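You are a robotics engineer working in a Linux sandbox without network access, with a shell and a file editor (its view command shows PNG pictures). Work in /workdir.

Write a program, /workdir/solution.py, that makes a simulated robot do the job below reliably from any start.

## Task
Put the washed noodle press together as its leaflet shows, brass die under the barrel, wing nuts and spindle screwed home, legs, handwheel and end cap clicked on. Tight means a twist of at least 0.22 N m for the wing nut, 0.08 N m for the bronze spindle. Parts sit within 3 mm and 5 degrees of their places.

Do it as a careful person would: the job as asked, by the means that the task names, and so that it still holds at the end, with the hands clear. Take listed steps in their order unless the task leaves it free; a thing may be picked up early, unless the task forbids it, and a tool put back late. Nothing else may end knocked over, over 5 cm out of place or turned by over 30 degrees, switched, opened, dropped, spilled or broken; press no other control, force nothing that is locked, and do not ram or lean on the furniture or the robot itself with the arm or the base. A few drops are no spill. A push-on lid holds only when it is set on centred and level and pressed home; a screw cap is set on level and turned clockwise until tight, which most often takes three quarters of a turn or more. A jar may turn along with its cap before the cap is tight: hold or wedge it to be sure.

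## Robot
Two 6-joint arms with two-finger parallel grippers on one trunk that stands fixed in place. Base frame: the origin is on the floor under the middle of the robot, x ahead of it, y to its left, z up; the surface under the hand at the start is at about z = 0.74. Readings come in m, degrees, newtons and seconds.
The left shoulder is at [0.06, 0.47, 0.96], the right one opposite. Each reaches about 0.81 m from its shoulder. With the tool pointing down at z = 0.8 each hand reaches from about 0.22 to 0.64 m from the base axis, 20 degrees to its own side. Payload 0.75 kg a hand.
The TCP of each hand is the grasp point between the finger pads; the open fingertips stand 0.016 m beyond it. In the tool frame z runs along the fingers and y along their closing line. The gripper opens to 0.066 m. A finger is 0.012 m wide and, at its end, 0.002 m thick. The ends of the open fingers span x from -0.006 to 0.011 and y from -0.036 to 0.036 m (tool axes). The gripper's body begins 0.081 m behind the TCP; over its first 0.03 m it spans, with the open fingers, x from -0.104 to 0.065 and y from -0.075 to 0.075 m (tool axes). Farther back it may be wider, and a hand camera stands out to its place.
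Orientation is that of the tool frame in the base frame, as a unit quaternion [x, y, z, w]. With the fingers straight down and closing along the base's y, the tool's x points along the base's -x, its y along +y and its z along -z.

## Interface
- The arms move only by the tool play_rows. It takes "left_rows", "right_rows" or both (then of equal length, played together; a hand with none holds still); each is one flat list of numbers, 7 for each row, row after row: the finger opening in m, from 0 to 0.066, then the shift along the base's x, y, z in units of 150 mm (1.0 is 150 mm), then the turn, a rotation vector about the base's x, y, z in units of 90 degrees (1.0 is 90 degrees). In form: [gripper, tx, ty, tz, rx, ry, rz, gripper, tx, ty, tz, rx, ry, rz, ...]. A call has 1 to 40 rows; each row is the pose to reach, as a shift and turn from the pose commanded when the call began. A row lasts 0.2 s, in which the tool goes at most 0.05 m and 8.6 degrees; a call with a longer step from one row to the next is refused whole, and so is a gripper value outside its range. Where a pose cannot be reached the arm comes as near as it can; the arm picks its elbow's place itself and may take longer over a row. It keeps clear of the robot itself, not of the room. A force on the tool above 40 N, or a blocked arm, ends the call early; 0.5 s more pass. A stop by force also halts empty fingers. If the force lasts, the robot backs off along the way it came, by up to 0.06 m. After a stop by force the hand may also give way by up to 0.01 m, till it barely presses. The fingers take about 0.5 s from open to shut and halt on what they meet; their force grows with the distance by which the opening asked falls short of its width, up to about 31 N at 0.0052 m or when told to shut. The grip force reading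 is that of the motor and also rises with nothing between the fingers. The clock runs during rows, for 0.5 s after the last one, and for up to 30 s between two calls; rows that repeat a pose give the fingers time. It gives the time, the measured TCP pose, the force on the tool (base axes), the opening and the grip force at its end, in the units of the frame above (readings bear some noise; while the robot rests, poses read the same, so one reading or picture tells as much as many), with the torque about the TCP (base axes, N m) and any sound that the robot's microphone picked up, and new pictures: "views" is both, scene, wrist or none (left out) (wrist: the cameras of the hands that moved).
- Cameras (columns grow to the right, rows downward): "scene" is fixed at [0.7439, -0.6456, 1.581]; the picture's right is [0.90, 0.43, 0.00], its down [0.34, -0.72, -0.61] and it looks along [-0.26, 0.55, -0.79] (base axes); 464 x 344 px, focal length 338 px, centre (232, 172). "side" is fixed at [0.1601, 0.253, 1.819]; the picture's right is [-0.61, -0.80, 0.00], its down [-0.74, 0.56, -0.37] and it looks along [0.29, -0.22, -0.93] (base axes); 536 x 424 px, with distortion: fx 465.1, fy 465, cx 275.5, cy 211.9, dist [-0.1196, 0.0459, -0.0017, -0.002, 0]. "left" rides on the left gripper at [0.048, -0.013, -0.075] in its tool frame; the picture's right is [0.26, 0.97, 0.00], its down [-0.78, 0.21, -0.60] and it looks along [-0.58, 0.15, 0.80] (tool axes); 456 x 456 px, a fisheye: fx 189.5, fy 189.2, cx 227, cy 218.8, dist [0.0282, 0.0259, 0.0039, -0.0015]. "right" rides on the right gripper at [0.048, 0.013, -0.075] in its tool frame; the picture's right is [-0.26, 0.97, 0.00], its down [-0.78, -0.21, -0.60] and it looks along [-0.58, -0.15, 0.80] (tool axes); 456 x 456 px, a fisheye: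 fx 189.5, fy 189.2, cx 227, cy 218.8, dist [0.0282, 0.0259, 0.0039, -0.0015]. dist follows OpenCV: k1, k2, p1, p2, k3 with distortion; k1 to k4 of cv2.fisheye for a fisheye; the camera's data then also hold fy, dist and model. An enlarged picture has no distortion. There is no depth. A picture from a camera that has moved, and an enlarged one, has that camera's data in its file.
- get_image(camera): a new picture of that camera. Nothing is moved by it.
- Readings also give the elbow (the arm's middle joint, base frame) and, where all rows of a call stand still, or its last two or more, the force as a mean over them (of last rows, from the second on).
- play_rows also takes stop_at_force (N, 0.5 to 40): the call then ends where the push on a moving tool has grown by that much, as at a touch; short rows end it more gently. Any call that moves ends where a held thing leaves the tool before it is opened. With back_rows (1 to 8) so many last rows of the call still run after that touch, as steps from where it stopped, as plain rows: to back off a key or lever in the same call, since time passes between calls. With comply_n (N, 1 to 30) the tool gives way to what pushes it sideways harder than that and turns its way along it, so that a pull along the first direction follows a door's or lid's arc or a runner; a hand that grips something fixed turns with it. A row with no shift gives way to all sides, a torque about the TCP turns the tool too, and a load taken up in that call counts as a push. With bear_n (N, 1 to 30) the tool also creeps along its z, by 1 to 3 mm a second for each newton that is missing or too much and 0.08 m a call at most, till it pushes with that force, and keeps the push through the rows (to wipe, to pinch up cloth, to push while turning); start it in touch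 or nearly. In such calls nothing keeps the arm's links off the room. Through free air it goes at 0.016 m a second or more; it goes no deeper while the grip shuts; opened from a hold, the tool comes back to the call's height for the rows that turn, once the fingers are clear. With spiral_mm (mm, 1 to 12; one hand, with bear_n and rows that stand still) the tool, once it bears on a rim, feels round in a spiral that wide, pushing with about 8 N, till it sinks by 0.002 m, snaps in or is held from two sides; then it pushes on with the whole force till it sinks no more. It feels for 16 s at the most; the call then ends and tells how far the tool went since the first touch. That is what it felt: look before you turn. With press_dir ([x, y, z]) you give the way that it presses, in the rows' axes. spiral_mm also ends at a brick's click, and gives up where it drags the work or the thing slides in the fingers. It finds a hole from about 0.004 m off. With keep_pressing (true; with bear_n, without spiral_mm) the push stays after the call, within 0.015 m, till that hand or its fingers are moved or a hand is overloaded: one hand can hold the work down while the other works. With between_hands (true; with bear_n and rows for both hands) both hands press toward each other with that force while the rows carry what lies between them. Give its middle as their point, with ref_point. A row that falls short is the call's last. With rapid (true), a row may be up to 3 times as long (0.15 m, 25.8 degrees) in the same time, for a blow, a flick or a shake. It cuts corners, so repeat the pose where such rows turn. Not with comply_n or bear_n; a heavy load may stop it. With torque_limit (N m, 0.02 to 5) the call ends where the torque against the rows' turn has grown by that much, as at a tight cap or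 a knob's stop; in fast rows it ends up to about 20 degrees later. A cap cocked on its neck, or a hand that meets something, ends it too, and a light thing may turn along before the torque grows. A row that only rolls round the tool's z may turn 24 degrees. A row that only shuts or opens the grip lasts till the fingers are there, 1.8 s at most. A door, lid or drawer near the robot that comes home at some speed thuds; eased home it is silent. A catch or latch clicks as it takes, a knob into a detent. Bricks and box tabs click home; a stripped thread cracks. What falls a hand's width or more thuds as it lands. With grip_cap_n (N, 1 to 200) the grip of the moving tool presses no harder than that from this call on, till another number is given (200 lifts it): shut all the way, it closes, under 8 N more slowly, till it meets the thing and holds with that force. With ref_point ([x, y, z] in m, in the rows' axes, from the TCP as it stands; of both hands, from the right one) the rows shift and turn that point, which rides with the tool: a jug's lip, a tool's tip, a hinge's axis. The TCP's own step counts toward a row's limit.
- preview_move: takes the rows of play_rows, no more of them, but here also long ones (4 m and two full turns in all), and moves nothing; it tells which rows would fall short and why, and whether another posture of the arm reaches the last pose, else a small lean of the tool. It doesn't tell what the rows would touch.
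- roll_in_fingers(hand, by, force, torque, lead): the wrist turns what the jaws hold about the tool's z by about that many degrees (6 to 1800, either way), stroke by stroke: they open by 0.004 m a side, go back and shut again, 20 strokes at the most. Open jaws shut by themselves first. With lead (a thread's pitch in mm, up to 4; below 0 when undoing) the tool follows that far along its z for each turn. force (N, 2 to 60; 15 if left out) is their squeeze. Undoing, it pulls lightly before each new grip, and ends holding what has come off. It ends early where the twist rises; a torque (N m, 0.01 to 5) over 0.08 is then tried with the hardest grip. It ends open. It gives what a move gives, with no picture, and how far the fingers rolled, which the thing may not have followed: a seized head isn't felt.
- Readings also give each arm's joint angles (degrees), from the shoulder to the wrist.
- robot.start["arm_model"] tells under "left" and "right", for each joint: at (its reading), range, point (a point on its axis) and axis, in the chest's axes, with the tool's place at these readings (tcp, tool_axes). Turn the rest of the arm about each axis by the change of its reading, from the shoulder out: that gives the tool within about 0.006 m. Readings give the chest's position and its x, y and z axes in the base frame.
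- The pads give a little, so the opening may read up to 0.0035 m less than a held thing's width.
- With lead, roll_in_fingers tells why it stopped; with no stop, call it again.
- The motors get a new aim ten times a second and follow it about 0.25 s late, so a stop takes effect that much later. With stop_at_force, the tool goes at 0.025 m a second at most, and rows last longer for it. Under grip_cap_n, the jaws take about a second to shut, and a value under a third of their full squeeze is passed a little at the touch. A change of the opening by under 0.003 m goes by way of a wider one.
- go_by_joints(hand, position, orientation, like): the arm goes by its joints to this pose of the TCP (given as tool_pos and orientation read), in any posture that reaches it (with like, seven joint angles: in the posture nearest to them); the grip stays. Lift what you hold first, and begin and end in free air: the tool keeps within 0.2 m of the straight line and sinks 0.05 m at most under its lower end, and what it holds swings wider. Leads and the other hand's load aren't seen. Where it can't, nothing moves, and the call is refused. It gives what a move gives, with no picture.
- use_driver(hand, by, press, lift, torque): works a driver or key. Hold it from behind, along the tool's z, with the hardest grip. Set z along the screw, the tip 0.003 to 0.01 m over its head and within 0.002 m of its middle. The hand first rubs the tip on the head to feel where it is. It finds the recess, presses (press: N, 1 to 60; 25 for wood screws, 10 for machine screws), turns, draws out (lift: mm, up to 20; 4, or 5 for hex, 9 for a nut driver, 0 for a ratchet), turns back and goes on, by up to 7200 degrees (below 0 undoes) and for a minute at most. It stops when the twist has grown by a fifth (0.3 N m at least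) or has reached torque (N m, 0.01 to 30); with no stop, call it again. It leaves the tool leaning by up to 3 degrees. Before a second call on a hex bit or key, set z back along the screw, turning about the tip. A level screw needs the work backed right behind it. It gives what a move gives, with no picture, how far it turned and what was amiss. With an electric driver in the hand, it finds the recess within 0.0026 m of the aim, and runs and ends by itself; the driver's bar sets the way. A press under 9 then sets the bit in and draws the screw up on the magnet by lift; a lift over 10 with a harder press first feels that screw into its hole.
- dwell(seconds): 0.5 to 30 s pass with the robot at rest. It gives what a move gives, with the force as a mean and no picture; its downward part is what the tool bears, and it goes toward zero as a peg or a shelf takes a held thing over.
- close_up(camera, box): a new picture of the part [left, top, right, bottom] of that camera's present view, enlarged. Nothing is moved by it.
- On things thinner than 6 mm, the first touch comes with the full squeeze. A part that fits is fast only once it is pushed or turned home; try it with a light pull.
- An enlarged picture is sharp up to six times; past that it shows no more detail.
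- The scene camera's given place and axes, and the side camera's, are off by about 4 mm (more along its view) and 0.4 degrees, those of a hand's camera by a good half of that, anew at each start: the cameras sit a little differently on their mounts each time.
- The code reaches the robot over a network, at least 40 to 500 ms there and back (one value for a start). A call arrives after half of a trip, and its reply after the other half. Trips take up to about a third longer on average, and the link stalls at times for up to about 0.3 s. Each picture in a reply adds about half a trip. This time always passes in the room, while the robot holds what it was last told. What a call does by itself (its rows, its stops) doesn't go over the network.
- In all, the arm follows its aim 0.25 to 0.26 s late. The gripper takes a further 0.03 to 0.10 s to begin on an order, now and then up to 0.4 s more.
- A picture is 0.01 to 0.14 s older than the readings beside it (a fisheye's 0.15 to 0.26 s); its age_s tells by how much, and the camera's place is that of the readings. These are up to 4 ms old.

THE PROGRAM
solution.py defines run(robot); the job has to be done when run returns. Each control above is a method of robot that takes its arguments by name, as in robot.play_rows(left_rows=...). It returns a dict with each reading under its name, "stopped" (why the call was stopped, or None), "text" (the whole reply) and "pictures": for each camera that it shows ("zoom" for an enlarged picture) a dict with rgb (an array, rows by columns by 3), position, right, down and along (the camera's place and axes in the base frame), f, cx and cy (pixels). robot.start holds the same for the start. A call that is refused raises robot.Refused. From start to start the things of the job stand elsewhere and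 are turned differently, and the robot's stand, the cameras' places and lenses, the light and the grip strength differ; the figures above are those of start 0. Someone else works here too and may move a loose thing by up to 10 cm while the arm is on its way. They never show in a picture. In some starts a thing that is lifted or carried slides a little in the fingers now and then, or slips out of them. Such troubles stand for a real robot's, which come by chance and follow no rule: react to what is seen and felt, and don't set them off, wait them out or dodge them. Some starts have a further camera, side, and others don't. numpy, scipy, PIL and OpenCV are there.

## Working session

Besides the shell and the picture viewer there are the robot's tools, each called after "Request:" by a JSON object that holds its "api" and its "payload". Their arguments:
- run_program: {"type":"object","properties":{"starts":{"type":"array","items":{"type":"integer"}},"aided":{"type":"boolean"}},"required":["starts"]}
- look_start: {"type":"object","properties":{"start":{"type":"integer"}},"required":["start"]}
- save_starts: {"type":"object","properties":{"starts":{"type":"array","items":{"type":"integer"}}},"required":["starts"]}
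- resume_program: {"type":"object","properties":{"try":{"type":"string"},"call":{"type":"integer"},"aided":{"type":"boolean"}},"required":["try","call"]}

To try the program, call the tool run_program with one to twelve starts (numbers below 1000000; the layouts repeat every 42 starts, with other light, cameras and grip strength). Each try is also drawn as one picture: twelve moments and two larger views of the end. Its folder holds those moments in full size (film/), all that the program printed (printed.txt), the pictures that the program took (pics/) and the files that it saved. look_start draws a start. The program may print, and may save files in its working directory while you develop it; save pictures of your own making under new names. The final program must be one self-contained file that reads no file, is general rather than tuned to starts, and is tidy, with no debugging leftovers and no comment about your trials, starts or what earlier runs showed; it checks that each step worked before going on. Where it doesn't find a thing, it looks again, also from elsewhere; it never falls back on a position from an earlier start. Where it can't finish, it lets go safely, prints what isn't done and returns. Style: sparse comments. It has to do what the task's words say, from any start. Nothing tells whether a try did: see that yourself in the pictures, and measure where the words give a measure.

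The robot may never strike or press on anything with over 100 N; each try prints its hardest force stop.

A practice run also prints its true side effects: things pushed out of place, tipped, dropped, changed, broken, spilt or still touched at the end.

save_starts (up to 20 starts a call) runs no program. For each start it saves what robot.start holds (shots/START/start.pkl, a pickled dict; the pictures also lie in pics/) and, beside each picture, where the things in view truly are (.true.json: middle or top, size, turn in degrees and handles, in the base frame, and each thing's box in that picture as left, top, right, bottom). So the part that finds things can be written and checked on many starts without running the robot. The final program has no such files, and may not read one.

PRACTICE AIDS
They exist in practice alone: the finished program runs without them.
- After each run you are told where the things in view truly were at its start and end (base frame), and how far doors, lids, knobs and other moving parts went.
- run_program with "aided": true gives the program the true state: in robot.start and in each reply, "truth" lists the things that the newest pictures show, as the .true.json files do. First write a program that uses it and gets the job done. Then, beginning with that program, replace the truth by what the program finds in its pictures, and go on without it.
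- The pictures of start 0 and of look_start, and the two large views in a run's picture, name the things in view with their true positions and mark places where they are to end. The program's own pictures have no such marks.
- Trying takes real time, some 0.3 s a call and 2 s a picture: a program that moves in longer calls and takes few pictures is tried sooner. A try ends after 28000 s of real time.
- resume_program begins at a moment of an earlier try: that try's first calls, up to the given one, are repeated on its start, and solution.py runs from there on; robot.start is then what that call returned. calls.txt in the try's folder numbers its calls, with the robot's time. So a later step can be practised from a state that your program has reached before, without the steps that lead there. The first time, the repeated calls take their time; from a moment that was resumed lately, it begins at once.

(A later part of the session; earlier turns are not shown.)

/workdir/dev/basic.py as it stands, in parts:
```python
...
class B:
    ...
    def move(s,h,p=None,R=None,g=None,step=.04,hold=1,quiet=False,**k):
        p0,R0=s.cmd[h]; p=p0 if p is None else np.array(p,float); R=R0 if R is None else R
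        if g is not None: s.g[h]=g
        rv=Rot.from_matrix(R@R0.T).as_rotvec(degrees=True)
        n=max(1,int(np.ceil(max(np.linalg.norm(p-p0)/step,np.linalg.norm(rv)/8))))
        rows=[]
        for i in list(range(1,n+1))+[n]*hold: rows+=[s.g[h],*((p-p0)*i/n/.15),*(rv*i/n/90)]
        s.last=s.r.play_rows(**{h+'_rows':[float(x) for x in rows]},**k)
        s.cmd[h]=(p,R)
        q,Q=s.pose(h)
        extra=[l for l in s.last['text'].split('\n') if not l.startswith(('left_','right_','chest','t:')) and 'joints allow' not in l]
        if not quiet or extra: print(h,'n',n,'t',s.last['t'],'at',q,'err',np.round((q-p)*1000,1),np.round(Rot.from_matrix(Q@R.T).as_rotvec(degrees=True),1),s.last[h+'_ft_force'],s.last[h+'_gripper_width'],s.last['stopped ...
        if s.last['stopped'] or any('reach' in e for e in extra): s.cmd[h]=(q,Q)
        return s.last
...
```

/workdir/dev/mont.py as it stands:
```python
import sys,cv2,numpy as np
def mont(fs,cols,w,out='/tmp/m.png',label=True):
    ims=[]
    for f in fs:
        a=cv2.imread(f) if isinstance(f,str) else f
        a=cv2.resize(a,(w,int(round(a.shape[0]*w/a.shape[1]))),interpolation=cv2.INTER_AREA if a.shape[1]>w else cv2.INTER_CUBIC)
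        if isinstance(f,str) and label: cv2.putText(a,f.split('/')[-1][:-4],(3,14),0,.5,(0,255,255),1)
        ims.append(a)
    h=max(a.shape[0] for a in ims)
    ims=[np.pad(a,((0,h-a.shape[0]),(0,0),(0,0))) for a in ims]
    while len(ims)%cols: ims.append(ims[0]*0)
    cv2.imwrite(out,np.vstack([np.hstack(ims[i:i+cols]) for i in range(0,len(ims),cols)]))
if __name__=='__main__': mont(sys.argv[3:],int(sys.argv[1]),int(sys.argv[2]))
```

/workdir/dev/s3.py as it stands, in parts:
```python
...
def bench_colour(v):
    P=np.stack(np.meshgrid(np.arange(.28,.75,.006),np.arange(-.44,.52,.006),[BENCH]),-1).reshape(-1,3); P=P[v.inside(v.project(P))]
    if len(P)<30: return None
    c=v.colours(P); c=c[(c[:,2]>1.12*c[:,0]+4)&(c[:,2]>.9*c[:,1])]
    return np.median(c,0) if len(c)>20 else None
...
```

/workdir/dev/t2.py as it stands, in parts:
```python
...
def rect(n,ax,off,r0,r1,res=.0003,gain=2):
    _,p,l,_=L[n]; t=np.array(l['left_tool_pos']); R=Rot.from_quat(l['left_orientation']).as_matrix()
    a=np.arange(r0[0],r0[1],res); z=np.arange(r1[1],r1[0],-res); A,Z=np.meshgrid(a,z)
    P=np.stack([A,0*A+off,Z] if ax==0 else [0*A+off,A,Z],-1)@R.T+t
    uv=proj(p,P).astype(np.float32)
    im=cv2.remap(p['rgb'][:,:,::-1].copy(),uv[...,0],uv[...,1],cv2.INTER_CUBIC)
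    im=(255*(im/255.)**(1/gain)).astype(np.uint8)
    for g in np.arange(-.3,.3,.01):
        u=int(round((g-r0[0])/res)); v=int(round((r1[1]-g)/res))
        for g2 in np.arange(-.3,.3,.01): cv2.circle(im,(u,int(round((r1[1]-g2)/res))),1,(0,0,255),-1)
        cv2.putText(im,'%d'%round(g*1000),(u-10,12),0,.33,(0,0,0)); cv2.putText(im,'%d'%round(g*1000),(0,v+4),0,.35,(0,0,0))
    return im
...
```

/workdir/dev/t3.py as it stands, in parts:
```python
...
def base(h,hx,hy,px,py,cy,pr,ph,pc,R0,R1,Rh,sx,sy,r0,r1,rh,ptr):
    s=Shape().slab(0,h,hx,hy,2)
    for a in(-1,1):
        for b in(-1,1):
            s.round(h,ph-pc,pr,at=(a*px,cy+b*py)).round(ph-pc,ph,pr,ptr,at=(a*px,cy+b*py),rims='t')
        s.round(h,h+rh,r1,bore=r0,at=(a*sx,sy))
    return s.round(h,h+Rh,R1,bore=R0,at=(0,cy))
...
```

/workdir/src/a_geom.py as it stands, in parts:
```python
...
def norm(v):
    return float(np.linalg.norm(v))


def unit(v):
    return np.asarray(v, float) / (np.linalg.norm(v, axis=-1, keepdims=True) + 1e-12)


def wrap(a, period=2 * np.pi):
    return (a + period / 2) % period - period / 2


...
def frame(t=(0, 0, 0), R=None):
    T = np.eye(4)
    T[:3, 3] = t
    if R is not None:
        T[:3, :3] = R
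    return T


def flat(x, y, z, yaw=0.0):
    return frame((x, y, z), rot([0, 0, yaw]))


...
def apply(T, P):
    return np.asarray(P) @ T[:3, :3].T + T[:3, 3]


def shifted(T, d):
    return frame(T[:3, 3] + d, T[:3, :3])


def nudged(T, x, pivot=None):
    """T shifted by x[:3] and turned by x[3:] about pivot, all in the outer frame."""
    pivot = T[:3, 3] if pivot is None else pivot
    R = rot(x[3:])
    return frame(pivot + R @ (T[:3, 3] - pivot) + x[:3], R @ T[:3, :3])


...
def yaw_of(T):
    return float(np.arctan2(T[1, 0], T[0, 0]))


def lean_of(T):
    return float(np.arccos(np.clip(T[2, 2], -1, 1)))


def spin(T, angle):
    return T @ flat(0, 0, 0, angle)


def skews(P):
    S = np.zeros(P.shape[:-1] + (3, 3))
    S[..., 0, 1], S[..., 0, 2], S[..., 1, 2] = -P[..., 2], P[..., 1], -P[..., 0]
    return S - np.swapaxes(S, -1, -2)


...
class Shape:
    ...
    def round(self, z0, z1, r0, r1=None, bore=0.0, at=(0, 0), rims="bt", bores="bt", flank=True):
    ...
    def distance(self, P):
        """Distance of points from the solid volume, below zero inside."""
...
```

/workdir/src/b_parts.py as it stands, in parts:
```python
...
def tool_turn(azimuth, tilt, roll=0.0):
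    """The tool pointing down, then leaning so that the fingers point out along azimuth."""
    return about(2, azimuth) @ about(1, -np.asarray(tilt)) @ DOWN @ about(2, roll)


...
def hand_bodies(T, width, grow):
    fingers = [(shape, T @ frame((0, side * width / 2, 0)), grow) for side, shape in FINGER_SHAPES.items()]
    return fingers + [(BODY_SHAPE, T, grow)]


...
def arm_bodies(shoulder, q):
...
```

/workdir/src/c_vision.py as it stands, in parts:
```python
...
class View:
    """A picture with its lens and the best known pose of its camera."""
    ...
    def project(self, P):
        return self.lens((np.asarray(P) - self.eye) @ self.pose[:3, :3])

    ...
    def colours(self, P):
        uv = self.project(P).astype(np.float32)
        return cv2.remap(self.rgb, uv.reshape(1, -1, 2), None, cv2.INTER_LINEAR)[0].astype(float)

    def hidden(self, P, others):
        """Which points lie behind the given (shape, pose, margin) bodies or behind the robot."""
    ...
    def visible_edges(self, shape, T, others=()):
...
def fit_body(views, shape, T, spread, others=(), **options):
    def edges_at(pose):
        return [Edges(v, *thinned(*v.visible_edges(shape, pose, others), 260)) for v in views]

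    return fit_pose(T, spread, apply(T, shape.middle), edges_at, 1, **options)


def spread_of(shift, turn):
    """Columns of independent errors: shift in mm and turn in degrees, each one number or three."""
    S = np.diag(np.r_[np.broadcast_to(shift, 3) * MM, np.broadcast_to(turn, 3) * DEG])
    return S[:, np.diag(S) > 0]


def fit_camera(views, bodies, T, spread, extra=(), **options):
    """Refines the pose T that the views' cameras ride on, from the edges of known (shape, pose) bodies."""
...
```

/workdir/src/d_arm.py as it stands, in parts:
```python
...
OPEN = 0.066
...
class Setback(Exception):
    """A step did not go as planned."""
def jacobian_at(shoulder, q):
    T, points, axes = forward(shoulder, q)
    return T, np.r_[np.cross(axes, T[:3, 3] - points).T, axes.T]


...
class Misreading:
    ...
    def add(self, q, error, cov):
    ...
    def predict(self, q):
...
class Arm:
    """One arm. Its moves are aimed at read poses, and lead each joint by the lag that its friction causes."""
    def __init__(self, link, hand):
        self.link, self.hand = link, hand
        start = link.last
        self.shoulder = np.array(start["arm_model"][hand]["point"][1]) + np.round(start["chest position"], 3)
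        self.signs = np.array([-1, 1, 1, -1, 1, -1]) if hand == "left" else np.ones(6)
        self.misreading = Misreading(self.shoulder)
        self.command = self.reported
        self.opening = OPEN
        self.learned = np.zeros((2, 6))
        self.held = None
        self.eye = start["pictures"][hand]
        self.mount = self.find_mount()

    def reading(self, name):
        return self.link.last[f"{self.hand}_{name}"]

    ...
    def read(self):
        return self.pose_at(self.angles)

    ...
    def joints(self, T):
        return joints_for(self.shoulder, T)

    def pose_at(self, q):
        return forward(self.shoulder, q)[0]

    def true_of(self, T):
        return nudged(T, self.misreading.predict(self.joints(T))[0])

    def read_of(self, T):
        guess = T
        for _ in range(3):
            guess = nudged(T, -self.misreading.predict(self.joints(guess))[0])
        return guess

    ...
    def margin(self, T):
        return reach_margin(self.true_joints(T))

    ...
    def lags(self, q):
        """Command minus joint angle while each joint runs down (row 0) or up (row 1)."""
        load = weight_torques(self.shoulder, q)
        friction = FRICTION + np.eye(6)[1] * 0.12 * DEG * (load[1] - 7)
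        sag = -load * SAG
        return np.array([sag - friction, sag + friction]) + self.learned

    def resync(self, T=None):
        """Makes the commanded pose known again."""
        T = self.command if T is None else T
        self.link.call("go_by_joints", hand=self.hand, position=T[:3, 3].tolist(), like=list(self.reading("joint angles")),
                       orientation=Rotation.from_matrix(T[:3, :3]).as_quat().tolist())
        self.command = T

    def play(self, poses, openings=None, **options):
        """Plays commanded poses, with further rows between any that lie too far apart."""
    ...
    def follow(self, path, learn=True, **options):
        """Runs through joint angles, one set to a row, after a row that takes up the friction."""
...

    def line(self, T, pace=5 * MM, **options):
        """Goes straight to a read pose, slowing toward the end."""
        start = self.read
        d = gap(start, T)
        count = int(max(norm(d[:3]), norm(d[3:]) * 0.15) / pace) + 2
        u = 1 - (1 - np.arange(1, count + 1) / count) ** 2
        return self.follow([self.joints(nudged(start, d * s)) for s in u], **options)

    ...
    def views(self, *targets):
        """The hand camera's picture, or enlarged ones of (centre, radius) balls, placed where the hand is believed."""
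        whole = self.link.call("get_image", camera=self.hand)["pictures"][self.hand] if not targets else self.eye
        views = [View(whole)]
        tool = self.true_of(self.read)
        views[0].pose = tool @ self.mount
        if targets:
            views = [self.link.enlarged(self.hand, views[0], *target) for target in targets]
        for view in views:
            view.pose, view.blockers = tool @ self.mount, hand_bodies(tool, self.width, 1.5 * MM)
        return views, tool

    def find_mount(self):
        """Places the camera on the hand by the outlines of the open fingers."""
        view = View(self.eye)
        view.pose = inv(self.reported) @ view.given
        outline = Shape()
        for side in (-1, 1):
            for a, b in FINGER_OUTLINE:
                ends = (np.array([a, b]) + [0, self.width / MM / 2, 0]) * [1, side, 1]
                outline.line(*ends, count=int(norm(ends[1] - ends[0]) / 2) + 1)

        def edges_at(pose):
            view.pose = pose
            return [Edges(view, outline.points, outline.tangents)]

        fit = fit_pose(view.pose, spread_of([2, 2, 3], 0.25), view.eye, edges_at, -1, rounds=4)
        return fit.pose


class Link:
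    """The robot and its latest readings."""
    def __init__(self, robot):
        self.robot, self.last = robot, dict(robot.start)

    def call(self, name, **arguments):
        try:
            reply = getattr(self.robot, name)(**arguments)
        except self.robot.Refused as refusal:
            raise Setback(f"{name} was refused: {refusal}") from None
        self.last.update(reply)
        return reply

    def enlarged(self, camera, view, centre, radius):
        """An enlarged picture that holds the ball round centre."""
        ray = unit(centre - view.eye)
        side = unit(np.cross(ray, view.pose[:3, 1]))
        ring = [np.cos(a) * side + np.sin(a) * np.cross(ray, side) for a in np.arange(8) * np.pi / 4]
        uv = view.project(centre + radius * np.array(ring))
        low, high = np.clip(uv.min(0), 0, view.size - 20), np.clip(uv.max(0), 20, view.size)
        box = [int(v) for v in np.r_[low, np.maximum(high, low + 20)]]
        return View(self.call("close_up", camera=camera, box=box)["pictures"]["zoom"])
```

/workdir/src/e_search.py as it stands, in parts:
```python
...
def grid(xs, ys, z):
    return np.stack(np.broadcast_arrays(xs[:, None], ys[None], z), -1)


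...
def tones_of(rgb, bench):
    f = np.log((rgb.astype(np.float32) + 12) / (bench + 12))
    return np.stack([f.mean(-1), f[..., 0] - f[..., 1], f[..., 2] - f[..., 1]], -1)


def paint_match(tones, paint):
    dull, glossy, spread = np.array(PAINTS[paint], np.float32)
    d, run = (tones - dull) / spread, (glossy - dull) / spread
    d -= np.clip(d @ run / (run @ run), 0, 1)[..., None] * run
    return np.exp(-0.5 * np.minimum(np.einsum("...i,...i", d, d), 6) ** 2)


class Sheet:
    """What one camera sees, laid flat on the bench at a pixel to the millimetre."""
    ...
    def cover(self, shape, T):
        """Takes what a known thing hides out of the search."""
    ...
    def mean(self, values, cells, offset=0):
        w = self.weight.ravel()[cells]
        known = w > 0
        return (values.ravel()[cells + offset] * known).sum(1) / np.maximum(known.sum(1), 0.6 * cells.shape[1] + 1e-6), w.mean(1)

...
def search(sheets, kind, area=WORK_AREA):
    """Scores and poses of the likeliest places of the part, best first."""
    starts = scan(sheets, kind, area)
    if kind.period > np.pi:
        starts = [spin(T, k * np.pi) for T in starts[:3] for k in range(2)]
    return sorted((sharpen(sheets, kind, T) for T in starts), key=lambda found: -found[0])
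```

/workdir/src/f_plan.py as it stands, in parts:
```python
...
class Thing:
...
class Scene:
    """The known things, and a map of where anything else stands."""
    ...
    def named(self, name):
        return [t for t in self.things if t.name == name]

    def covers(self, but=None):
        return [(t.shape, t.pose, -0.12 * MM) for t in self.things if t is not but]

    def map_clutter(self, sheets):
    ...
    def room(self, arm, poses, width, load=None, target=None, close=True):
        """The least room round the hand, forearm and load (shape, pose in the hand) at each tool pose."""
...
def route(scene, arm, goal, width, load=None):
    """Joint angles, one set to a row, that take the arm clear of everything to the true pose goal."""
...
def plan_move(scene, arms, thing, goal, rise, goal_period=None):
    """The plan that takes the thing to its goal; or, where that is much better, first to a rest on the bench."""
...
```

View /tmp/m.png

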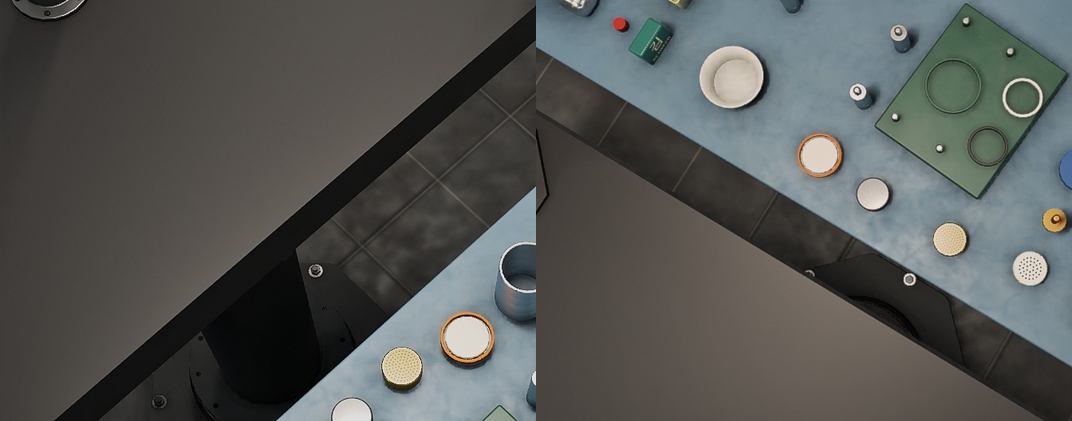

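```bash
cd /workdir; export OMP_NUM_THREADS=1; python3 - <<'E'
s=open('/workdir/src/d_arm.py').read()
a=s.index('    def line(self'); b=s.index('    def find_mount')
s=s[:a]+'''    def line(self, *poses, pace=5 * MM, **options):
        """Goes straight to one read pose after the other, slowing toward each."""
        start, path = self.read, []
        for T in poses:
            d = gap(start, T)
            count = int(max(norm(d[:3]), norm(d[3:]) * 0.15) / pace) + 2
            path += [self.joints(nudged(start, d * (1 - (1 - k / count) ** 2))) for k in range(1, count + 1)]
            start = T
        return self.follow(path, **options)

    def push(self, q, forces, **options):
        """Leans on what the hand touches at joint angles q with one force (and torque) after the other."""
        J = jacobian_at(self.shoulder, q)[1]
        low, high = self.lags(q)
        poses = []
        for force in forces:
            give = J.T @ np.r_[force, np.zeros(6 - len(force))] * GIVE
            poses.append(self.pose_at(q + give + (low + high) / 2 + np.clip(4 * give, (low - high) / 2, (high - low) / 2)))
        return self.play(poses, **options)

    def relax(self):
        """Takes all strain off the joints."""
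        q = self.angles
        self.play([self.pose_at(q + self.lags(q).mean(0))] * 2)

    def grip(self, *openings, force=200):
        self.play([self.command] * (len(openings) + 1), openings + openings[-1:], grip_cap_n=force)

    def views(self, *balls, whole=False):
        """The hand camera's pictures of (centre, radius) balls, placed where the hand is believed, and that pose."""
        self.link.call("dwell", seconds=0.6)
        lens, tool = View(self.eye), self.true_of(self.read)
        lens.pose = tool @ self.mount
        views = [self.link.enlarged(self.hand, lens, *ball) for ball in balls]
        if whole:
            views.append(View(self.link.call("get_image", camera=self.hand)["pictures"][self.hand]))
        tool = self.true_of(self.read)
        for view in views:
            view.pose, view.blockers = tool @ self.mount, hand_bodies(tool, self.width + 2 * MM, 1.5 * MM)
        return views, tool

'''+s[b:]
s=s.replace("STILL = ","GIVE = np.array([0.09, 0.2, 0.09, 0.65, 0.65, 0.65]) * DEG\nSTILL = ")
s=s.replace('''        reply = getattr''','''        reply = getattr''').replace('''        self.last.update(reply)
''','''        self.last.update(reply)
        self.clicks += "click" in reply["text"]
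        DEV.call(name, arguments, reply)  # dev
''').replace("self.robot, self.last = robot, dict(robot.start)","self.robot, self.last, self.clicks = robot, dict(robot.start), 0")
open('/workdir/src/d_arm.py','w').write(s)
E
cat > src/g_work.py <<'E'
# ---------------------------------------------------------------- looking and handling

SURE, PASSABLE = 0.72, 0.6
HOVER = 9 * MM


class Gone(Setback):
    """A thing is not where it was."""


def root(cov):
    return np.linalg.cholesky(cov + np.diag([0.1 * MM] * 3 + [0.02 * DEG] * 3) ** 2)


def moved_pivot(spread, old, new):
    """Errors given as shift and turn about one point, as they look about another."""
    return np.vstack([spread[:3] - skews(new - old) @ spread[3:], spread[3:]])


def aligned(T, like, period):
    """T turned about its own axis, by what leaves it looking the same, to be nearest to like."""
    turn = yaw_of(inv(T) @ like)
    return spin(T, turn - wrap(turn, period) if period else turn)


class Seat:
    """Where a part goes: its pose, the heights above it where it meets an opening, and what takes it up."""

    def __init__(self, pose, entries=(), host=None, click=False, clear=0.0):
        self.pose, self.entries, self.host, self.click = pose, [e * MM for e in entries], host, click
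        self.clear = max([clear * MM] + self.entries)


class Workplace:
    """The two arms, the cameras and what is known of the bench."""

    def __init__(self, robot):
        self.link, self.scene = Link(robot), Scene()
        self.arms = [Arm(self.link, hand) for hand in HANDS]
        self.fixed = {name: View(picture) for name, picture in robot.start["pictures"].items() if name not in HANDS}
        self.parks = {arm.hand: self.best_park(arm) for arm in self.arms}
        self.active, self.base = list(self.arms), None

    # ---- moving

    def best_park(self, arm):
        side = 1 if arm.hand == "left" else -1
        P = grid(np.arange(0.28, 0.72, 0.02), np.arange(-0.44, 0.5, 0.02), BENCH + 0.02).reshape(-1, 3)

        def hides(T):
            bodies = arm_bodies(arm.shoulder, arm.joints(T))
            return sum((2 if name == "scene" else 1) * (view.hidden(P, bodies) & view.inside(view.project(P))).sum() for name, view in self.fixed.items())

        parks = [frame(arm.shoulder + [0.24 * np.cos(a), 0.24 * np.sin(a), 0.1], tool_turn(a, 0)) for a in side * DEG * np.array([-20, 10, 55, -50, -80])]
        return min(parks, key=hides)

    def travel(self, arm, goal):
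        for other in self.active:
            if other is not arm:
                self.park(other)
        self.active = [arm]
        load = (arm.held.shape, arm.held.pose) if arm.held else None
        arm.follow(route(self.scene, arm, goal, max(arm.opening, arm.width), load), learn=False)

    def park(self, arm):
        if arm in self.active:
            arm.follow(route(self.scene, arm, arm.true_of(self.parks[arm.hand]), arm.width), learn=False)
            self.active = [a for a in self.active if a is not arm]

    def standoff(self, arm, aim, width, target):
        """The shift from a grasp to a pose in free air that a clear straight way leads to."""
        back, lengths, choices = -aim[:3, 2], np.arange(0.005, 0.16, 0.005), []
        for k, way in enumerate(unit([UP, UP + back, back, back * [1, 1, 0] + 0.4 * UP])):
            poses = np.array([shifted(aim, way * d) for d in lengths])
            tight = np.minimum.accumulate(self.scene.room(arm, poses, width, target=target))
            loose = self.scene.room(arm, poses, width, close=False)
            merit = 2 * np.minimum(tight, 0.011) + np.minimum(loose, 0.015) - 0.05 * lengths - 0.0004 * k
            merit[(lengths < 0.03) | (arm.margin(poses) < 0)] -= 1
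            choices.append((merit.max(), way * lengths[merit.argmax()]))
        return max(choices, key=lambda c: c[0])[1]

    # ---- finding

    def tiles(self, name):
        """Enlarged pictures of the whole bench from a fixed camera."""
        lens = self.fixed[name]
        P = np.concatenate([grid(np.linspace(*WORK_AREA[:, 0], 20), np.linspace(*WORK_AREA[:, 1], 40), z) for z in (BENCH, BENCH + 0.06)])
        uv = lens.project(P.reshape(-1, 3))
        uv = uv[lens.inside(uv, 0)]
        size, views = lens.size / 2.6, []
        if len(uv) < 50:
            return views
        low, high = uv.min(0), np.maximum(uv.max(0), uv.min(0) + size)
        counts = np.ceil((high - low) / (size - 6)).astype(int)
        for corner in itertools.product(*(np.linspace(low[k], high[k] - size[k], counts[k]) for k in (0, 1))):
            box = np.r_[corner, corner + size]
            if np.all((uv > box[:2]) & (uv < box[2:]), 1).sum() > 12:
                box = np.clip(box, 0, np.tile(lens.size, 2)).astype(int).tolist()
                views.append(View(self.link.call("close_up", camera=name, box=box)["pictures"]["zoom"]))
        for view in views:
            view.pose = lens.pose @ inv(lens.given) @ view.given
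            view.blockers = [b for arm in self.arms for b in arm_bodies(arm.shoulder, arm.angles)]
        return views

    def fixed_views(self):
        for arm in self.arms:
            self.park(arm)
        return {name: views for name in self.fixed for views in [self.tiles(name)] if views}

    def find_base(self, groups):
        fits = []
        for views in groups.values():
            for score, T in search([Sheet(views)], KINDS["base"])[:1]:
                fit = fit_body(views, SHAPES["base"], T, spread_of([4, 4, 0], [0, 0, 2]))
                DEV.note("base", score, fit.quality, fit.count)  # dev
                if score > PASSABLE and fit.quality > 0.45:
                    fits.append(fit)
        if not fits:
            return False
        best = max(fits, key=lambda f: f.quality * f.count).pose
        agreeing = [gap(best, f.pose) for f in fits if abs(gap(best, f.pose)[5]) < 3 * DEG]
        self.base = Thing(KINDS["base"], nudged(best, np.mean(agreeing, 0)))
        self.base.fitted = True
        for name, views in groups.items():
            before = views[0].pose.copy()
            fit = fit_camera(views, [self.base.body], before, spread_of(6, 0.45))
            self.fixed[name].pose = fit.pose @ inv(before) @ self.fixed[name].pose
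        return True

    def claim(self, sheets, thing):
        self.scene.things.append(thing)
        for sheet in sheets:
            sheet.cover(*thing.body)

    def find_all(self, groups, least):
        """Searches the pictures for every part; tells the names of those not found."""
        sheets, missing = [Sheet(views) for views in groups], []
        self.scene.things = []
        self.claim(sheets, self.base)
        for kind in list(KINDS.values())[1:]:
            found = []
            for score, T in search(sheets, kind):
                if score > least and len(found) < kind.count and self.vacant(kind, T):
                    DEV.note("found", kind.name, score, T[:2, 3], yaw_of(T) / DEG, quiet=True)  # dev
                    found.append(Thing(kind, T))
                    self.claim(sheets, found[-1])
                    if kind.name == "seal":
                        self.claim(sheets, Thing(None, flat(*T[:2, 3], BENCH), SHAPES["stand"]))
            missing += [kind.name] * (kind.count - len(found)) * (kind.name != "holder")
        self.scene.map_clutter(sheets)
        return missing

    def vacant(self, kind, T):
        P = apply(T, kind.inner)
        return all(t.shape.distance(apply(inv(t.pose), P)).min() > -1 * MM for t in self.scene.things)

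    def locate(self, arm, views, tool, things):
        """The true pose of the hand, from known things in its pictures."""
        q = arm.angles
        spread = 1.3 * root(arm.misreading.predict(q)[1] + np.diag([0.6 * MM] * 3 + [0.2 * DEG] * 3) ** 2)
        rest = [(t.shape, t.pose, 2 * MM) for t in self.scene.things if t not in things]
        fit = fit_camera(views, [t.body for t in things], tool, spread, rest)
        DEV.note("locate", fit.quality, fit.count, gap(tool, fit.pose) / UNITS)  # dev
        if fit.quality < 0.4 or fit.count < 50:
            return None
        loose = 0.0 if all(t.fitted for t in things) else 1.5 * MM
        arm.misreading.add(q, gap(arm.read, fit.pose), fit.cov + np.diag([loose, loose, loose, 0, 0, 0]) ** 2)
        return fit.pose

    def overlook(self, arm, centre, height, tilt, swing=0.0, sharp=False):
        """Looks down on a part of the bench; gives the pictures once the hand's pose in them is known."""
        out = unit((centre - arm.shoulder) * [1, 1, 0])
        T = frame(centre * [1, 1, 0] + UP * (BENCH + height), tool_turn(np.arctan2(out[1], out[0]) + swing, tilt))
        while arm.margin(T) < 0.02 and norm(T[:3, 3] - arm.shoulder) > 0.3:
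            T = shifted(T, -0.01 * out)
        while self.scene.room(arm, T, OPEN, close=False)[0] < 0.025 and T[2, 3] < BENCH + 0.36:
            T = shifted(T, 0.015 * UP - 0.008 * out)
        arm.opening = OPEN
        self.travel(arm, T)
        spots = [centre + rot(UP * a) @ out * 0.07 for a in (-2.2, 2.2)] if sharp else []
        views, tool = arm.views(*[(spot, 0.13) for spot in spots], whole=True)
        found = self.locate(arm, views, tool, self.scene.things)
        DEV.show("overlook", views[-1:], [t.body for t in self.scene.things])  # dev
        return views if found is not None else None

    def survey(self):
        for arm in self.arms:
            arm.resync()
        groups = self.fixed_views()
        if not self.find_base(groups):
            raise Setback("the press base is not to be seen")
        groups = list(groups.values())
        missing = self.find_all(groups, SURE)
        DEV.note("missing", missing)  # dev
        axis = self.base.pose[:3, 3]
        for arm in self.arms:
            side = 1 if arm.hand == "left" else -1
            for centre, height, tilt, swing in ((axis + [-0.08, side * 0.08, 0], 0.22, 12, 0), (axis + [-0.07, side * 0.07, 0], 0.18, 32, 25 * side),
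                                                (np.array([0.42, side * 0.24, BENCH]), 0.2, 12, -25 * side)):
                self.overlook(arm, centre, height, tilt * DEG, swing * DEG)
        for spots in (((0.4, 0.36), (0.62, 0.3), (0.42, 0.1), (0.42, -0.1), (0.62, -0.28), (0.4, -0.34)), ((0.5, -0.4), (0.5, -0.15), (0.5, 0.15), (0.5, 0.43))):
            if missing:
                looks = [self.overlook(self.arms[y < 0], np.array([x, y, BENCH]), 0.22, 0.0, sharp=True) for x, y in spots]
                groups += [views for views in looks if views]
                missing = self.find_all(groups, SURE)
        if missing:
            missing = self.find_all(groups, PASSABLE)
        if missing:
            raise Setback("not found: " + ", ".join(missing))

    def painted(self, views, thing, T):
        """How well the colour at T suits the thing."""
        view = views[0]
        P = apply(T, thing.kind.inner)
        P = P[view.inside(view.project(P)) & ~view.hidden(P, self.scene.covers(thing))]
        bench = bench_colour(view)
        return float(paint_match(tones_of(view.colours(P), bench), thing.kind.paint).mean()) if len(P) > 5 and bench is not None else 0.5

    def sight(self, arm, thing, doubt):
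        """Where a thing on the bench seems to stand from the hand's believed pose."""
        centre = apply(thing.pose, thing.shape.middle)
        views, tool = arm.views((centre, thing.shape.radius + 0.022))
        own = spread_of([doubt, doubt, 0.3], [0, 0, doubt * 0.03 / thing.kind.size * bool(thing.kind.period)])
        hand = moved_pivot(1.2 * root(arm.misreading.predict(arm.angles)[1]), tool[:3, 3], centre)
        fit = fit_body(views, thing.shape, thing.pose, root(own @ own.T + hand @ hand.T), self.scene.covers(thing), most=70)
        paint = self.painted(views, thing, fit.pose)
        DEV.note("sight", thing.name, fit.quality, fit.count, paint, gap(thing.pose, fit.pose) / UNITS)  # dev
        DEV.show("sight", views, [(thing.shape, fit.pose)])  # dev
        if fit.quality < 0.42:
            raise Gone(f"the {thing.name} is not where it was")
        upright = flat(*fit.pose[:2, 3], thing.pose[2, 3], yaw_of(fit.pose))
        true = upright @ inv(fit.pose) @ tool
        cov = moved_pivot(root(fit.cov + own @ own.T + np.diag([2 * MM, 2 * MM, 0.3 * MM, 0, 0, 3 * DEG]) ** 2), centre, tool[:3, 3])
        arm.misreading.add(arm.angles, gap(arm.read, true), cov @ cov.T)
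        thing.pose = upright
        return true

    # ---- taking and setting down

    def steer(self, arm, tool, aim):
        """The read pose that brings the hand from its true pose now, tool, to aim."""
        return arm.read_of(nudged(aim, gap(tool, arm.true_of(arm.read))))

    def take(self, plan, thing):
        arm, grasp = plan.arm, plan.grasp
        aim = plan.source @ grasp.pose
        away = self.standoff(arm, aim, grasp.opening, thing)
        arm.opening = grasp.opening
        self.travel(arm, shifted(aim, away))
        tool = self.sight(arm, thing, 4)
        aim = aligned(thing.pose, plan.source, thing.kind.period) @ grasp.pose
        arm.line(self.steer(arm, tool, shifted(aim, 0.85 * away)), self.steer(arm, tool, shifted(aim, 3 * MM * UP)))
        tool = self.sight(arm, thing, 1)
        aim = self.steer(arm, tool, aligned(thing.pose, plan.source, thing.kind.period) @ grasp.pose)
        arm.line(aim)
        DEV.note("at grasp", gap(aim, arm.read) / UNITS)  # dev
        arm.grip(min(grasp.opening, grasp.width + 5 * MM), 0.0, force=grasp.force)
        DEV.note("width", arm.width / MM, arm.reading("gripper_force"))  # dev
        if not -4.5 * MM < arm.width - grasp.width < 3 * MM:
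            raise Setback(f"the fingers missed the {thing.name}")
        miss = gap(aim, arm.read)
        arm.held = Thing(thing.kind, inv(nudged(grasp.pose, np.r_[plan.source[:3, :3].T @ miss[:3] * [1, 0, 1], 0, 0, 0])))
        arm.held.pose[1, 3] = inv(grasp.pose)[1, 3]
        self.scene.things.remove(thing)
        arm.line(shifted(arm.read, 0.028 * UP), learn=False)
        views, tool = arm.views((apply(arm.true_of(arm.read) @ arm.held.pose, thing.shape.middle), thing.shape.radius + 0.012))
        self.feel(arm, views, tool, 2.0)

    def feel(self, arm, views, tool, doubt):
        """Measures how the held thing lies in the hand."""
        held = arm.held
        T = tool @ held.pose
        turn = np.kron(np.eye(2), tool[:3, :3])
        spread = moved_pivot(turn @ spread_of([doubt, 0.4 * doubt, doubt], [0.5 * doubt, 1.5 * doubt, 0.5 * doubt]), tool[:3, 3], apply(T, held.shape.middle))
        if held.kind.period:
            spread = np.c_[spread, np.r_[0, 0, 0, T[:3, 2]] * doubt * (3 if held.name != "yoke" else 0.3) * DEG]
        fit = fit_body(views, held.shape, T, spread, self.scene.covers(), most=50)
        pose = inv(tool) @ (fit.pose if held.kind.period else aligned(fit.pose, T, 0))
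        DEV.note("feel", fit.quality, fit.count, gap(held.pose, pose) / UNITS)  # dev
        DEV.show("feel", views, [(held.shape, fit.pose)])  # dev
        if fit.quality < 0.35:
            raise Gone(f"the {held.name} is not in the hand as it should be")
        held.pose = pose

    def measure(self, arm, seat, doubt):
        """The hand's true pose by the seat, with the held thing and the seat measured in the same pictures."""
        held = arm.held
        centre = (apply(arm.true_of(arm.read) @ held.pose, held.shape.middle) + seat.pose[:3, 3] + UP * seat.clear) / 2
        views, tool = arm.views((centre, held.shape.radius + 0.03), whole=True)
        self.feel(arm, views[:1], tool, doubt)
        for view in views:
            view.blockers.append((held.shape, tool @ held.pose, 1 * MM))
        true = self.locate(arm, views, tool, [t for t in self.scene.things if t.fitted or not seat.host])
        if true is None:
            raise Setback("the press can't be made out from here")
        if seat.host:
            host = seat.host
            fit = fit_body(views[:1], host.shape, host.pose, spread_of([0.6, 0.6, 0.3], 0), self.scene.covers(host))
            DEV.note("host", fit.quality, fit.count, gap(host.pose, fit.pose)[:3] / MM)  # dev
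            if fit.quality > 0.4:
                true = shifted(true, host.pose[:3, 3] - fit.pose[:3, 3])
        DEV.show("measure", views, [t.body for t in self.scene.things] + [(held.shape, true @ held.pose)])  # dev
        return true

    def lower(self, arm, seated, entries):
        """Lowers the hand to a read pose, feeling round wherever the thing stands on a rim."""
        def left():
            return arm.read[2, 3] - seated[2, 3]

        for stop in [max(e - 4.5 * MM, -1.5 * MM) for e in entries] + [-1.5 * MM]:
            if left() < max(stop, 0) + 1 * MM:
                continue
            aim = shifted(seated, stop * UP)
            arm.line(aim, pace=3 * MM, learn=False)
            DEV.note("lowered", stop / MM, gap(seated, arm.read) / UNITS)  # dev
            for radius in (1.3 * MM, 2.2 * MM, 3.2 * MM):
                if left() < max(stop, 0) + 1.8 * MM:
                    break
                circle = [np.array([np.cos(a), np.sin(a), 0]) * radius * min(1, a / 2) for a in np.arange(1, 19) * np.pi / 7]
                arm.follow([arm.joints(shifted(aim, d - 2 * MM * UP)) for d in circle + [np.zeros(3)]], learn=False)
                DEV.note("wiggled", radius / MM, gap(seated, arm.read) / UNITS)  # dev
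            else:
                if left() > max(stop, 0) + 1.8 * MM:
                    return False
        return True

    def press(self, arm, force):
        clicks = self.link.clicks
        arm.push(arm.angles, [-UP * force * u for u in (0.2, 0.4, 0.55, 0.7, 0.85, 1, 1)])
        DEV.note("pressed", force, arm.reading("ft_force"), self.link.clicks - clicks)  # dev
        return self.link.clicks > clicks

    def put(self, plan, seat):
        arm, held = plan.arm, plan.arm.held
        clicks = self.link.clicks
        goal = aligned(seat.pose, plan.goal, held.kind.period)
        high = UP * (seat.clear + HOVER)
        self.travel(arm, shifted(goal, high + 5 * MM * UP) @ inv(held.pose))
        for k in range(4):
            tool = self.measure(arm, seat, 0.7 if k else 1.5)
            aim = goal @ inv(held.pose)
            miss = gap(tool @ held.pose, goal)
            DEV.note("hover", miss / UNITS)  # dev
            if k and norm(miss[:2]) < 2 * MM and norm(miss[3:]) < 2 * DEG:
                break
            arm.line(self.steer(arm, tool, shifted(aim, high)))
        seated = self.steer(arm, tool, aim)
        for k in range(3):
            arm.line(shifted(seated, UP * (seat.clear + (4 - k) * MM)))
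            miss = gap(seated, arm.read)
            DEV.note("above", miss / UNITS)  # dev
            if norm(miss[:2]) < 0.6 * MM:
                break
        inside = self.lower(arm, seated, seat.entries)
        if seat.click:
            for force in (10, 18, 26):
                if self.link.clicks == clicks:
                    self.press(arm, force)
            DEV.note("clicked", self.link.clicks - clicks, gap(seated, arm.read) / UNITS)  # dev
        arm.relax()
        DEV.note("inside", inside)  # dev
        return goal

    def let_go(self, arm, grasp, pose):
        thing, arm.held = arm.held, None
        thing.pose = pose
        self.scene.things.append(thing)
        arm.grip(grasp.release)
        away = self.standoff(arm, arm.true_of(arm.read), grasp.release, thing)
        arm.line(shifted(arm.read, away), learn=False)
        return thing

    def inspect(self, arm, thing):
        """How far a fitted thing seems to be from its pose."""
        centre = apply(thing.pose, thing.shape.middle)
        views, tool = arm.views((centre, thing.shape.radius + 0.03), whole=True)
        self.locate(arm, views, tool, [t for t in self.scene.things if t.fitted and t is not thing])
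        fit = fit_body(views[:1], thing.shape, thing.pose, spread_of([1.5, 1.5, 3], [4, 4, 4 * bool(thing.kind.period)]), self.scene.covers(thing))
        DEV.note("inspect", thing.name, fit.quality, fit.count, gap(thing.pose, fit.pose) / UNITS)  # dev
        DEV.show("inspect", views[:1], [(thing.shape, fit.pose)])  # dev
        return fit

    def fit(self, thing, seat):
        """Brings a thing to its seat, by way of the bench if need be."""
        for _ in range(3):
            plan = plan_move(self.scene, self.arms, thing, seat.pose, seat.clear + HOVER)
            DEV.note("PLAN", thing.name, plan.arm.hand, plan.cost, plan.resting, "tilt", 180 - lean_of(plan.grasp.pose) / DEG, plan.goal[:2, 3])  # dev
            self.take(plan, thing)
            thing = self.let_go(plan.arm, plan.grasp, self.put(plan, Seat(plan.goal) if plan.resting else seat))
            if not plan.resting:
                thing.fitted = True
                self.inspect(plan.arm, thing)
                return thing
E
cat > src/h_job.py <<'E'
# ---------------------------------------------------------------- the job

class Job(Workplace):
    def at(self, x, y, z):
        """A pose on the press, in mm from the foot of its axis."""
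        return self.base.pose @ frame(np.array([x, y + AXIS_Y, z]) * MM)

    def loose(self, name):
        return [t for t in self.scene.named(name) if not t.fitted]

    def part(self, name):
        return self.scene.named(name)[0]

    def fit_leg(self):
        legs = [t.pose[:3, 3] for t in self.scene.named("leg") if t.fitted]
        seats = [T for T in (self.at(x, y, 16) for x, y in PEGS) if all(norm(T[:3, 3] - p) > 0.01 for p in legs)]
        seat = max(seats, key=lambda T: min(norm(T[:3, 3] - arm.shoulder) for arm in self.arms))
        leg = min(self.loose("leg"), key=lambda t: norm(t.pose[:3, 3] - self.arms[0].shoulder))
        self.fit(leg, Seat(seat, [16], self.base, click=True))

    def steps(self):
        def simple(name, x, y, z, entries, host, **options):
            return name, lambda: self.fit(self.loose(name)[0], Seat(self.at(x, y, z), entries, self.part(host), **options))

        return [("leg", self.fit_leg)] * 4 + [
            simple("dish", 0, 0, 16, [4], "base"),
            simple("table", 0, 0, 76, [11], "base", click=True),
            simple("seal", 0, 0, 84, [10], "table"),
            simple("brass die", 0, 0, 84, [10], "table"),
            simple("barrel", 0, 0, 89, [5], "table", clear=13),
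            simple("piston", 0, 0, 102, [57], "barrel"),
            simple("lid", 0, 0, 152, [26, 7], "piston"),
            simple("yoke", 0, 0, 184, [26], "table"),
            simple("black die", -RING_X, RING_Y - AXIS_Y, 16, [5], "base"),
            simple("white die", RING_X, RING_Y - AXIS_Y, 16, [5], "base"),
        ]
E
cat > dev/lib.py <<'E'
import pickle,sys,glob,os,time,traceback
class Dev:
    calls=0; n=0; t=0; job=None; shots=True; trace=[]
    def call(s,name,args,reply):
        s.calls+=1; s.t=reply.get('t',s.t)
        txt=reply['text']
        for line in txt.split('\n'):
            if any(w in line.lower() for w in('click','thud','crack','sound','heard','stopped')): s.note('  >>',line[:160])
        if 'truth' in reply: s.truth=reply['truth']
    def note(s,*a,quiet=False):
        f=lambda x: '['+' '.join(f'{v:.3f}' if np.abs(x).max()<1 and len(x)<3 else f'{v:.1f}' for v in x)+']' if isinstance(x,np.ndarray) else f'{x:.2f}' if isinstance(x,(float,np.floating)) else str(x)
        open('log.txt','a').write(f'{s.calls} {s.t:.0f}s '+' '.join(map(f,a))+'\n')
    def show(s,name,views,bodies):
        if not s.shots: return
        os.makedirs('dbg',exist_ok=True)
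        for k,v in enumerate(views): cv2.imwrite(f'dbg/{s.calls:04d}_{name}{k}.jpg',draw(v,bodies,1.3))
        pickle.dump(([ (v.rgb,{k:x for k,x in v.__dict__.items() if k not in('rgb','_slopes','blockers')},[(SNAME.get(id(b[0])),)+b[1:] for b in v.blockers]) for v in views],[(SNAME.get(id(b[0])),b[1]) for b in bodies]),open(f'dbg/{s.calls:04d}_{name}.pkl','wb')) if os.environ.get('KEEP') else None
DEV=Dev()
for _f in sorted(glob.glob('/workdir/src/[a-z]_*.py')): exec(compile(open(_f).read(),_f,'exec'))
UNITS=np.array([MM]*3+[DEG]*3)
ALLSH={**SHAPES,'f-':FINGER_SHAPES[-1],'f+':FINGER_SHAPES[1],'body':BODY_SHAPE,'limb':LIMB}; SNAME={id(v):k for k,v in ALLSH.items()}
np.set_printoptions(suppress=True,linewidth=200,precision=2)
from mont import mont
def draw(v,bodies,scale=1.5,others=(),im=None,col=(0,0,255)):
    if im is None: im=cv2.resize(v.rgb[:,:,::-1],None,fx=scale,fy=scale,interpolation=cv2.INTER_CUBIC)
    for s,T in bodies:
        P,D=v.visible_edges(s,T,[(o,p,-.12*MM) for o,p in bodies if p is not T]+list(others))
        if not len(P): continue
        for u in (v.project(P)+.5)*scale-.5: cv2.circle(im,tuple(int(round(a*8)) for a in u),7,col,-1,cv2.LINE_AA,3)
    return im
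def readpose(r,h): return frame(r[h+'_tool_pos'],Rotation.from_quat(r[h+'_orientation']).as_matrix())
SH={'left':np.array([.06,.47,.96]),'right':np.array([.06,-.47,.96])}
class Pk(pickle.Pickler):
    def persistent_id(s,o):
        if isinstance(o,Shape): return ('s',SNAME[id(o)])
        if isinstance(o,Kind): return ('k',o.name)
        if o is getattr(s,'robot',s): return ('r',0)
class Un(pickle.Unpickler):
    def persistent_load(s,p): return ALLSH[p[1]] if p[0]=='s' else KINDS[p[1]] if p[0]=='k' else s.robot
def save_state(job,k):
    sc=job.scene; keep=sc.apart,sc.height,sc.bare; sc.apart,sc.height,sc.bare=[a.astype(np.float16) for a in keep]
    pics=job.link.last.pop('pictures',None)
    with open(f'state_{k}.pkl','wb') as f: p=Pk(f); p.robot=job.link.robot; p.dump((job,k,DEV.calls,DEV.t))
    sc.apart,sc.height,sc.bare=keep; DEV.note('STATE',k,'call',DEV.calls)
def load_state(path,robot=None):
    with open(path,'rb') as f: u=Un(f); u.robot=robot; job,k,calls,t=u.load()
    sc=job.scene; sc.apart,sc.height,sc.bare=[a.astype(np.float32) for a in (sc.apart,sc.height,sc.bare)]
    return job,k,calls,t
def dev_run(robot,last=99,resume=None,extra=None):
    t0=time.time()
    try:
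        if resume:
            job,first,DEV.calls,DEV.t=load_state(resume,robot); job.link.last.update(robot.start)
        else:
            job=Job(robot); job.survey(); first=0
        DEV.job=job
        for k,(name,step) in enumerate(job.steps()):
            if k<first: continue
            save_state(job,k)
            if k>=last: break
            DEV.note('=== STEP',k,name); step()
        else: save_state(job,k+1)
        if extra: extra(job)
        msg='ok'
    except Exception as e:
        DEV.note('FAIL',traceback.format_exc()); msg='FAIL '+repr(e)[:100]
    print(msg,f'calls {DEV.calls} t {DEV.t:.0f} real {time.time()-t0:.0f} cpu {time.process_time():.0f}')
E
cat > solution.py <<'E'
import sys; sys.path.insert(0,'/workdir/dev')
from lib import *
def run(robot): dev_run(robot,last=6)
E
cd dev; cat > s7.py <<'E'
from s3 import truth_bodies
from lib import *
class FR:
    Refused=KeyError
def fake(s):
    D=pickle.load(open(f'/workdir/runs/012_start{s}/survey.pkl','rb')); r=FR(); r.start=D['start']; job=Job(r)
    groups={c:[View(p) for p in ps[1:]] for c,ps in D['fixed'].items()}
    q={a.hand:a.joints(frame([.2,sg*.66,1.06],tool_turn(sg*.93,0))) for a,sg in zip(job.arms,(1,-1))}
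    for vs in groups.values():
        for v in vs: v.blockers=[b for a in job.arms for b in arm_bodies(a.shoulder,q[a.hand])]
    assert job.find_base(groups); miss=job.find_all(list(groups.values()),SURE)
    print(s,'missing',miss,{h:round(np.arctan2(*(T[:2,3]-SH[h][:2])[::-1])/DEG) for h,T in job.parks.items()},end=' ')
    for w in D['wrist']:
        job.link.last.update(w['last']); arm=job.arms[w['h']=='right']; tool=arm.true_of(arm.read); v=View(w['pics'][0]); v.pose=tool@arm.mount; v.blockers=hand_bodies(tool,arm.width,.0015)
        T=job.locate(arm,[v],tool,job.scene.things); print('X' if T is None else f'{norm(gap(tool,T)[:3])/MM:.0f}/{norm(gap(tool,T)[3:])/DEG:.1f}',end=' ')
    print(); job.link.robot=r; save_state(job,f'f{s}')
if __name__=='__main__':
    os.makedirs('/workdir/dev/fake',exist_ok=True); os.chdir('/workdir/dev/fake')
    for s in sys.argv[1].split(','): fake(int(s))
E
(python3 s7.py 0,1,2,3,5,7 > /tmp/a.txt 2>&1 &  python3 s7.py 9,12,14,15,17,18 >/tmp/b.txt 2>&1; wait); cat /tmp/a.txt /tmp/b.txt
```

```text
0 missing [] {'left': 10, 'right': 20} 10/6.6 4/0.5 2/0.1 1/0.3 1/0.5 8/4.1 4/0.6 3/0.3 0/0.2 0/0.1 
1 missing [] {'left': 55, 'right': 20} 3/1.5 3/0.2 2/0.2 2/0.1 1/0.1 4/3.4 3/0.2 5/0.4 1/0.1 1/0.1 
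2 missing [] {'left': 55, 'right': 20} 6/4.4 4/0.4 2/0.6 2/0.4 1/0.4 4/2.2 4/0.6 2/0.3 1/0.2 1/0.1 
3 missing [] {'left': -20, 'right': 20} 15/1.1 6/0.4 8/0.4 3/0.3 2/0.4 8/3.9 3/0.2 4/0.3 1/0.4 1/0.2 
5 missing [] {'left': 55, 'right': 20} 8/6.7 4/0.5 1/0.3 1/0.1 1/0.2 8/2.7 2/0.2 1/0.3 1/0.1 1/0.1 
7 missing [] {'left': 10, 'right': -10} 4/2.0 2/0.5 3/0.4 2/0.1 1/0.2 4/4.9 1/0.2 2/0.4 2/0.3 1/0.2 
9 missing ['black die', 'spindle'] {'left': -20, 'right': 80} 6/1.9 4/0.6 3/0.8 3/0.3 2/0.3 6/4.0 7/0.4 4/0.7 2/0.4 1/0.2 
12 missing [] {'left': 55, 'right': -10} 7/3.6 5/0.6 5/0.4 2/0.3 1/0.2 12/4.6 5/0.3 4/0.6 2/0.4 1/0.2 
14 missing ['seal', 'wing nut'] {'left': 55, 'right': 20} 5/3.4 1/0.1 1/0.2 3/0.4 1/0.3 5/3.6 2/0.4 1/0.1 1/0.3 1/0.3 
15 missing ['leg', 'leg', 'leg'] {'left': -80, 'right': 20} 7/1.8 4/0.8 3/0.3 3/0.3 1/0.4 7/2.6 3/0.4 3/0.1 3/0.5 2/0.3 
17 missing [] {'left': 55, 'right': 20} 5/4.5 3/0.6 1/0.3 1/0.2 1/0.1 5/5.9 2/0.2 5/0.5 2/0.3 1/0.1 
18 missing [] {'left': 10, 'right': 80} 14/5.2 3/0.1 4/0.3 2/0.1 1/0.1 10/2.6 4/0.3 3/0.3 1/0.2 2/0.3 
```

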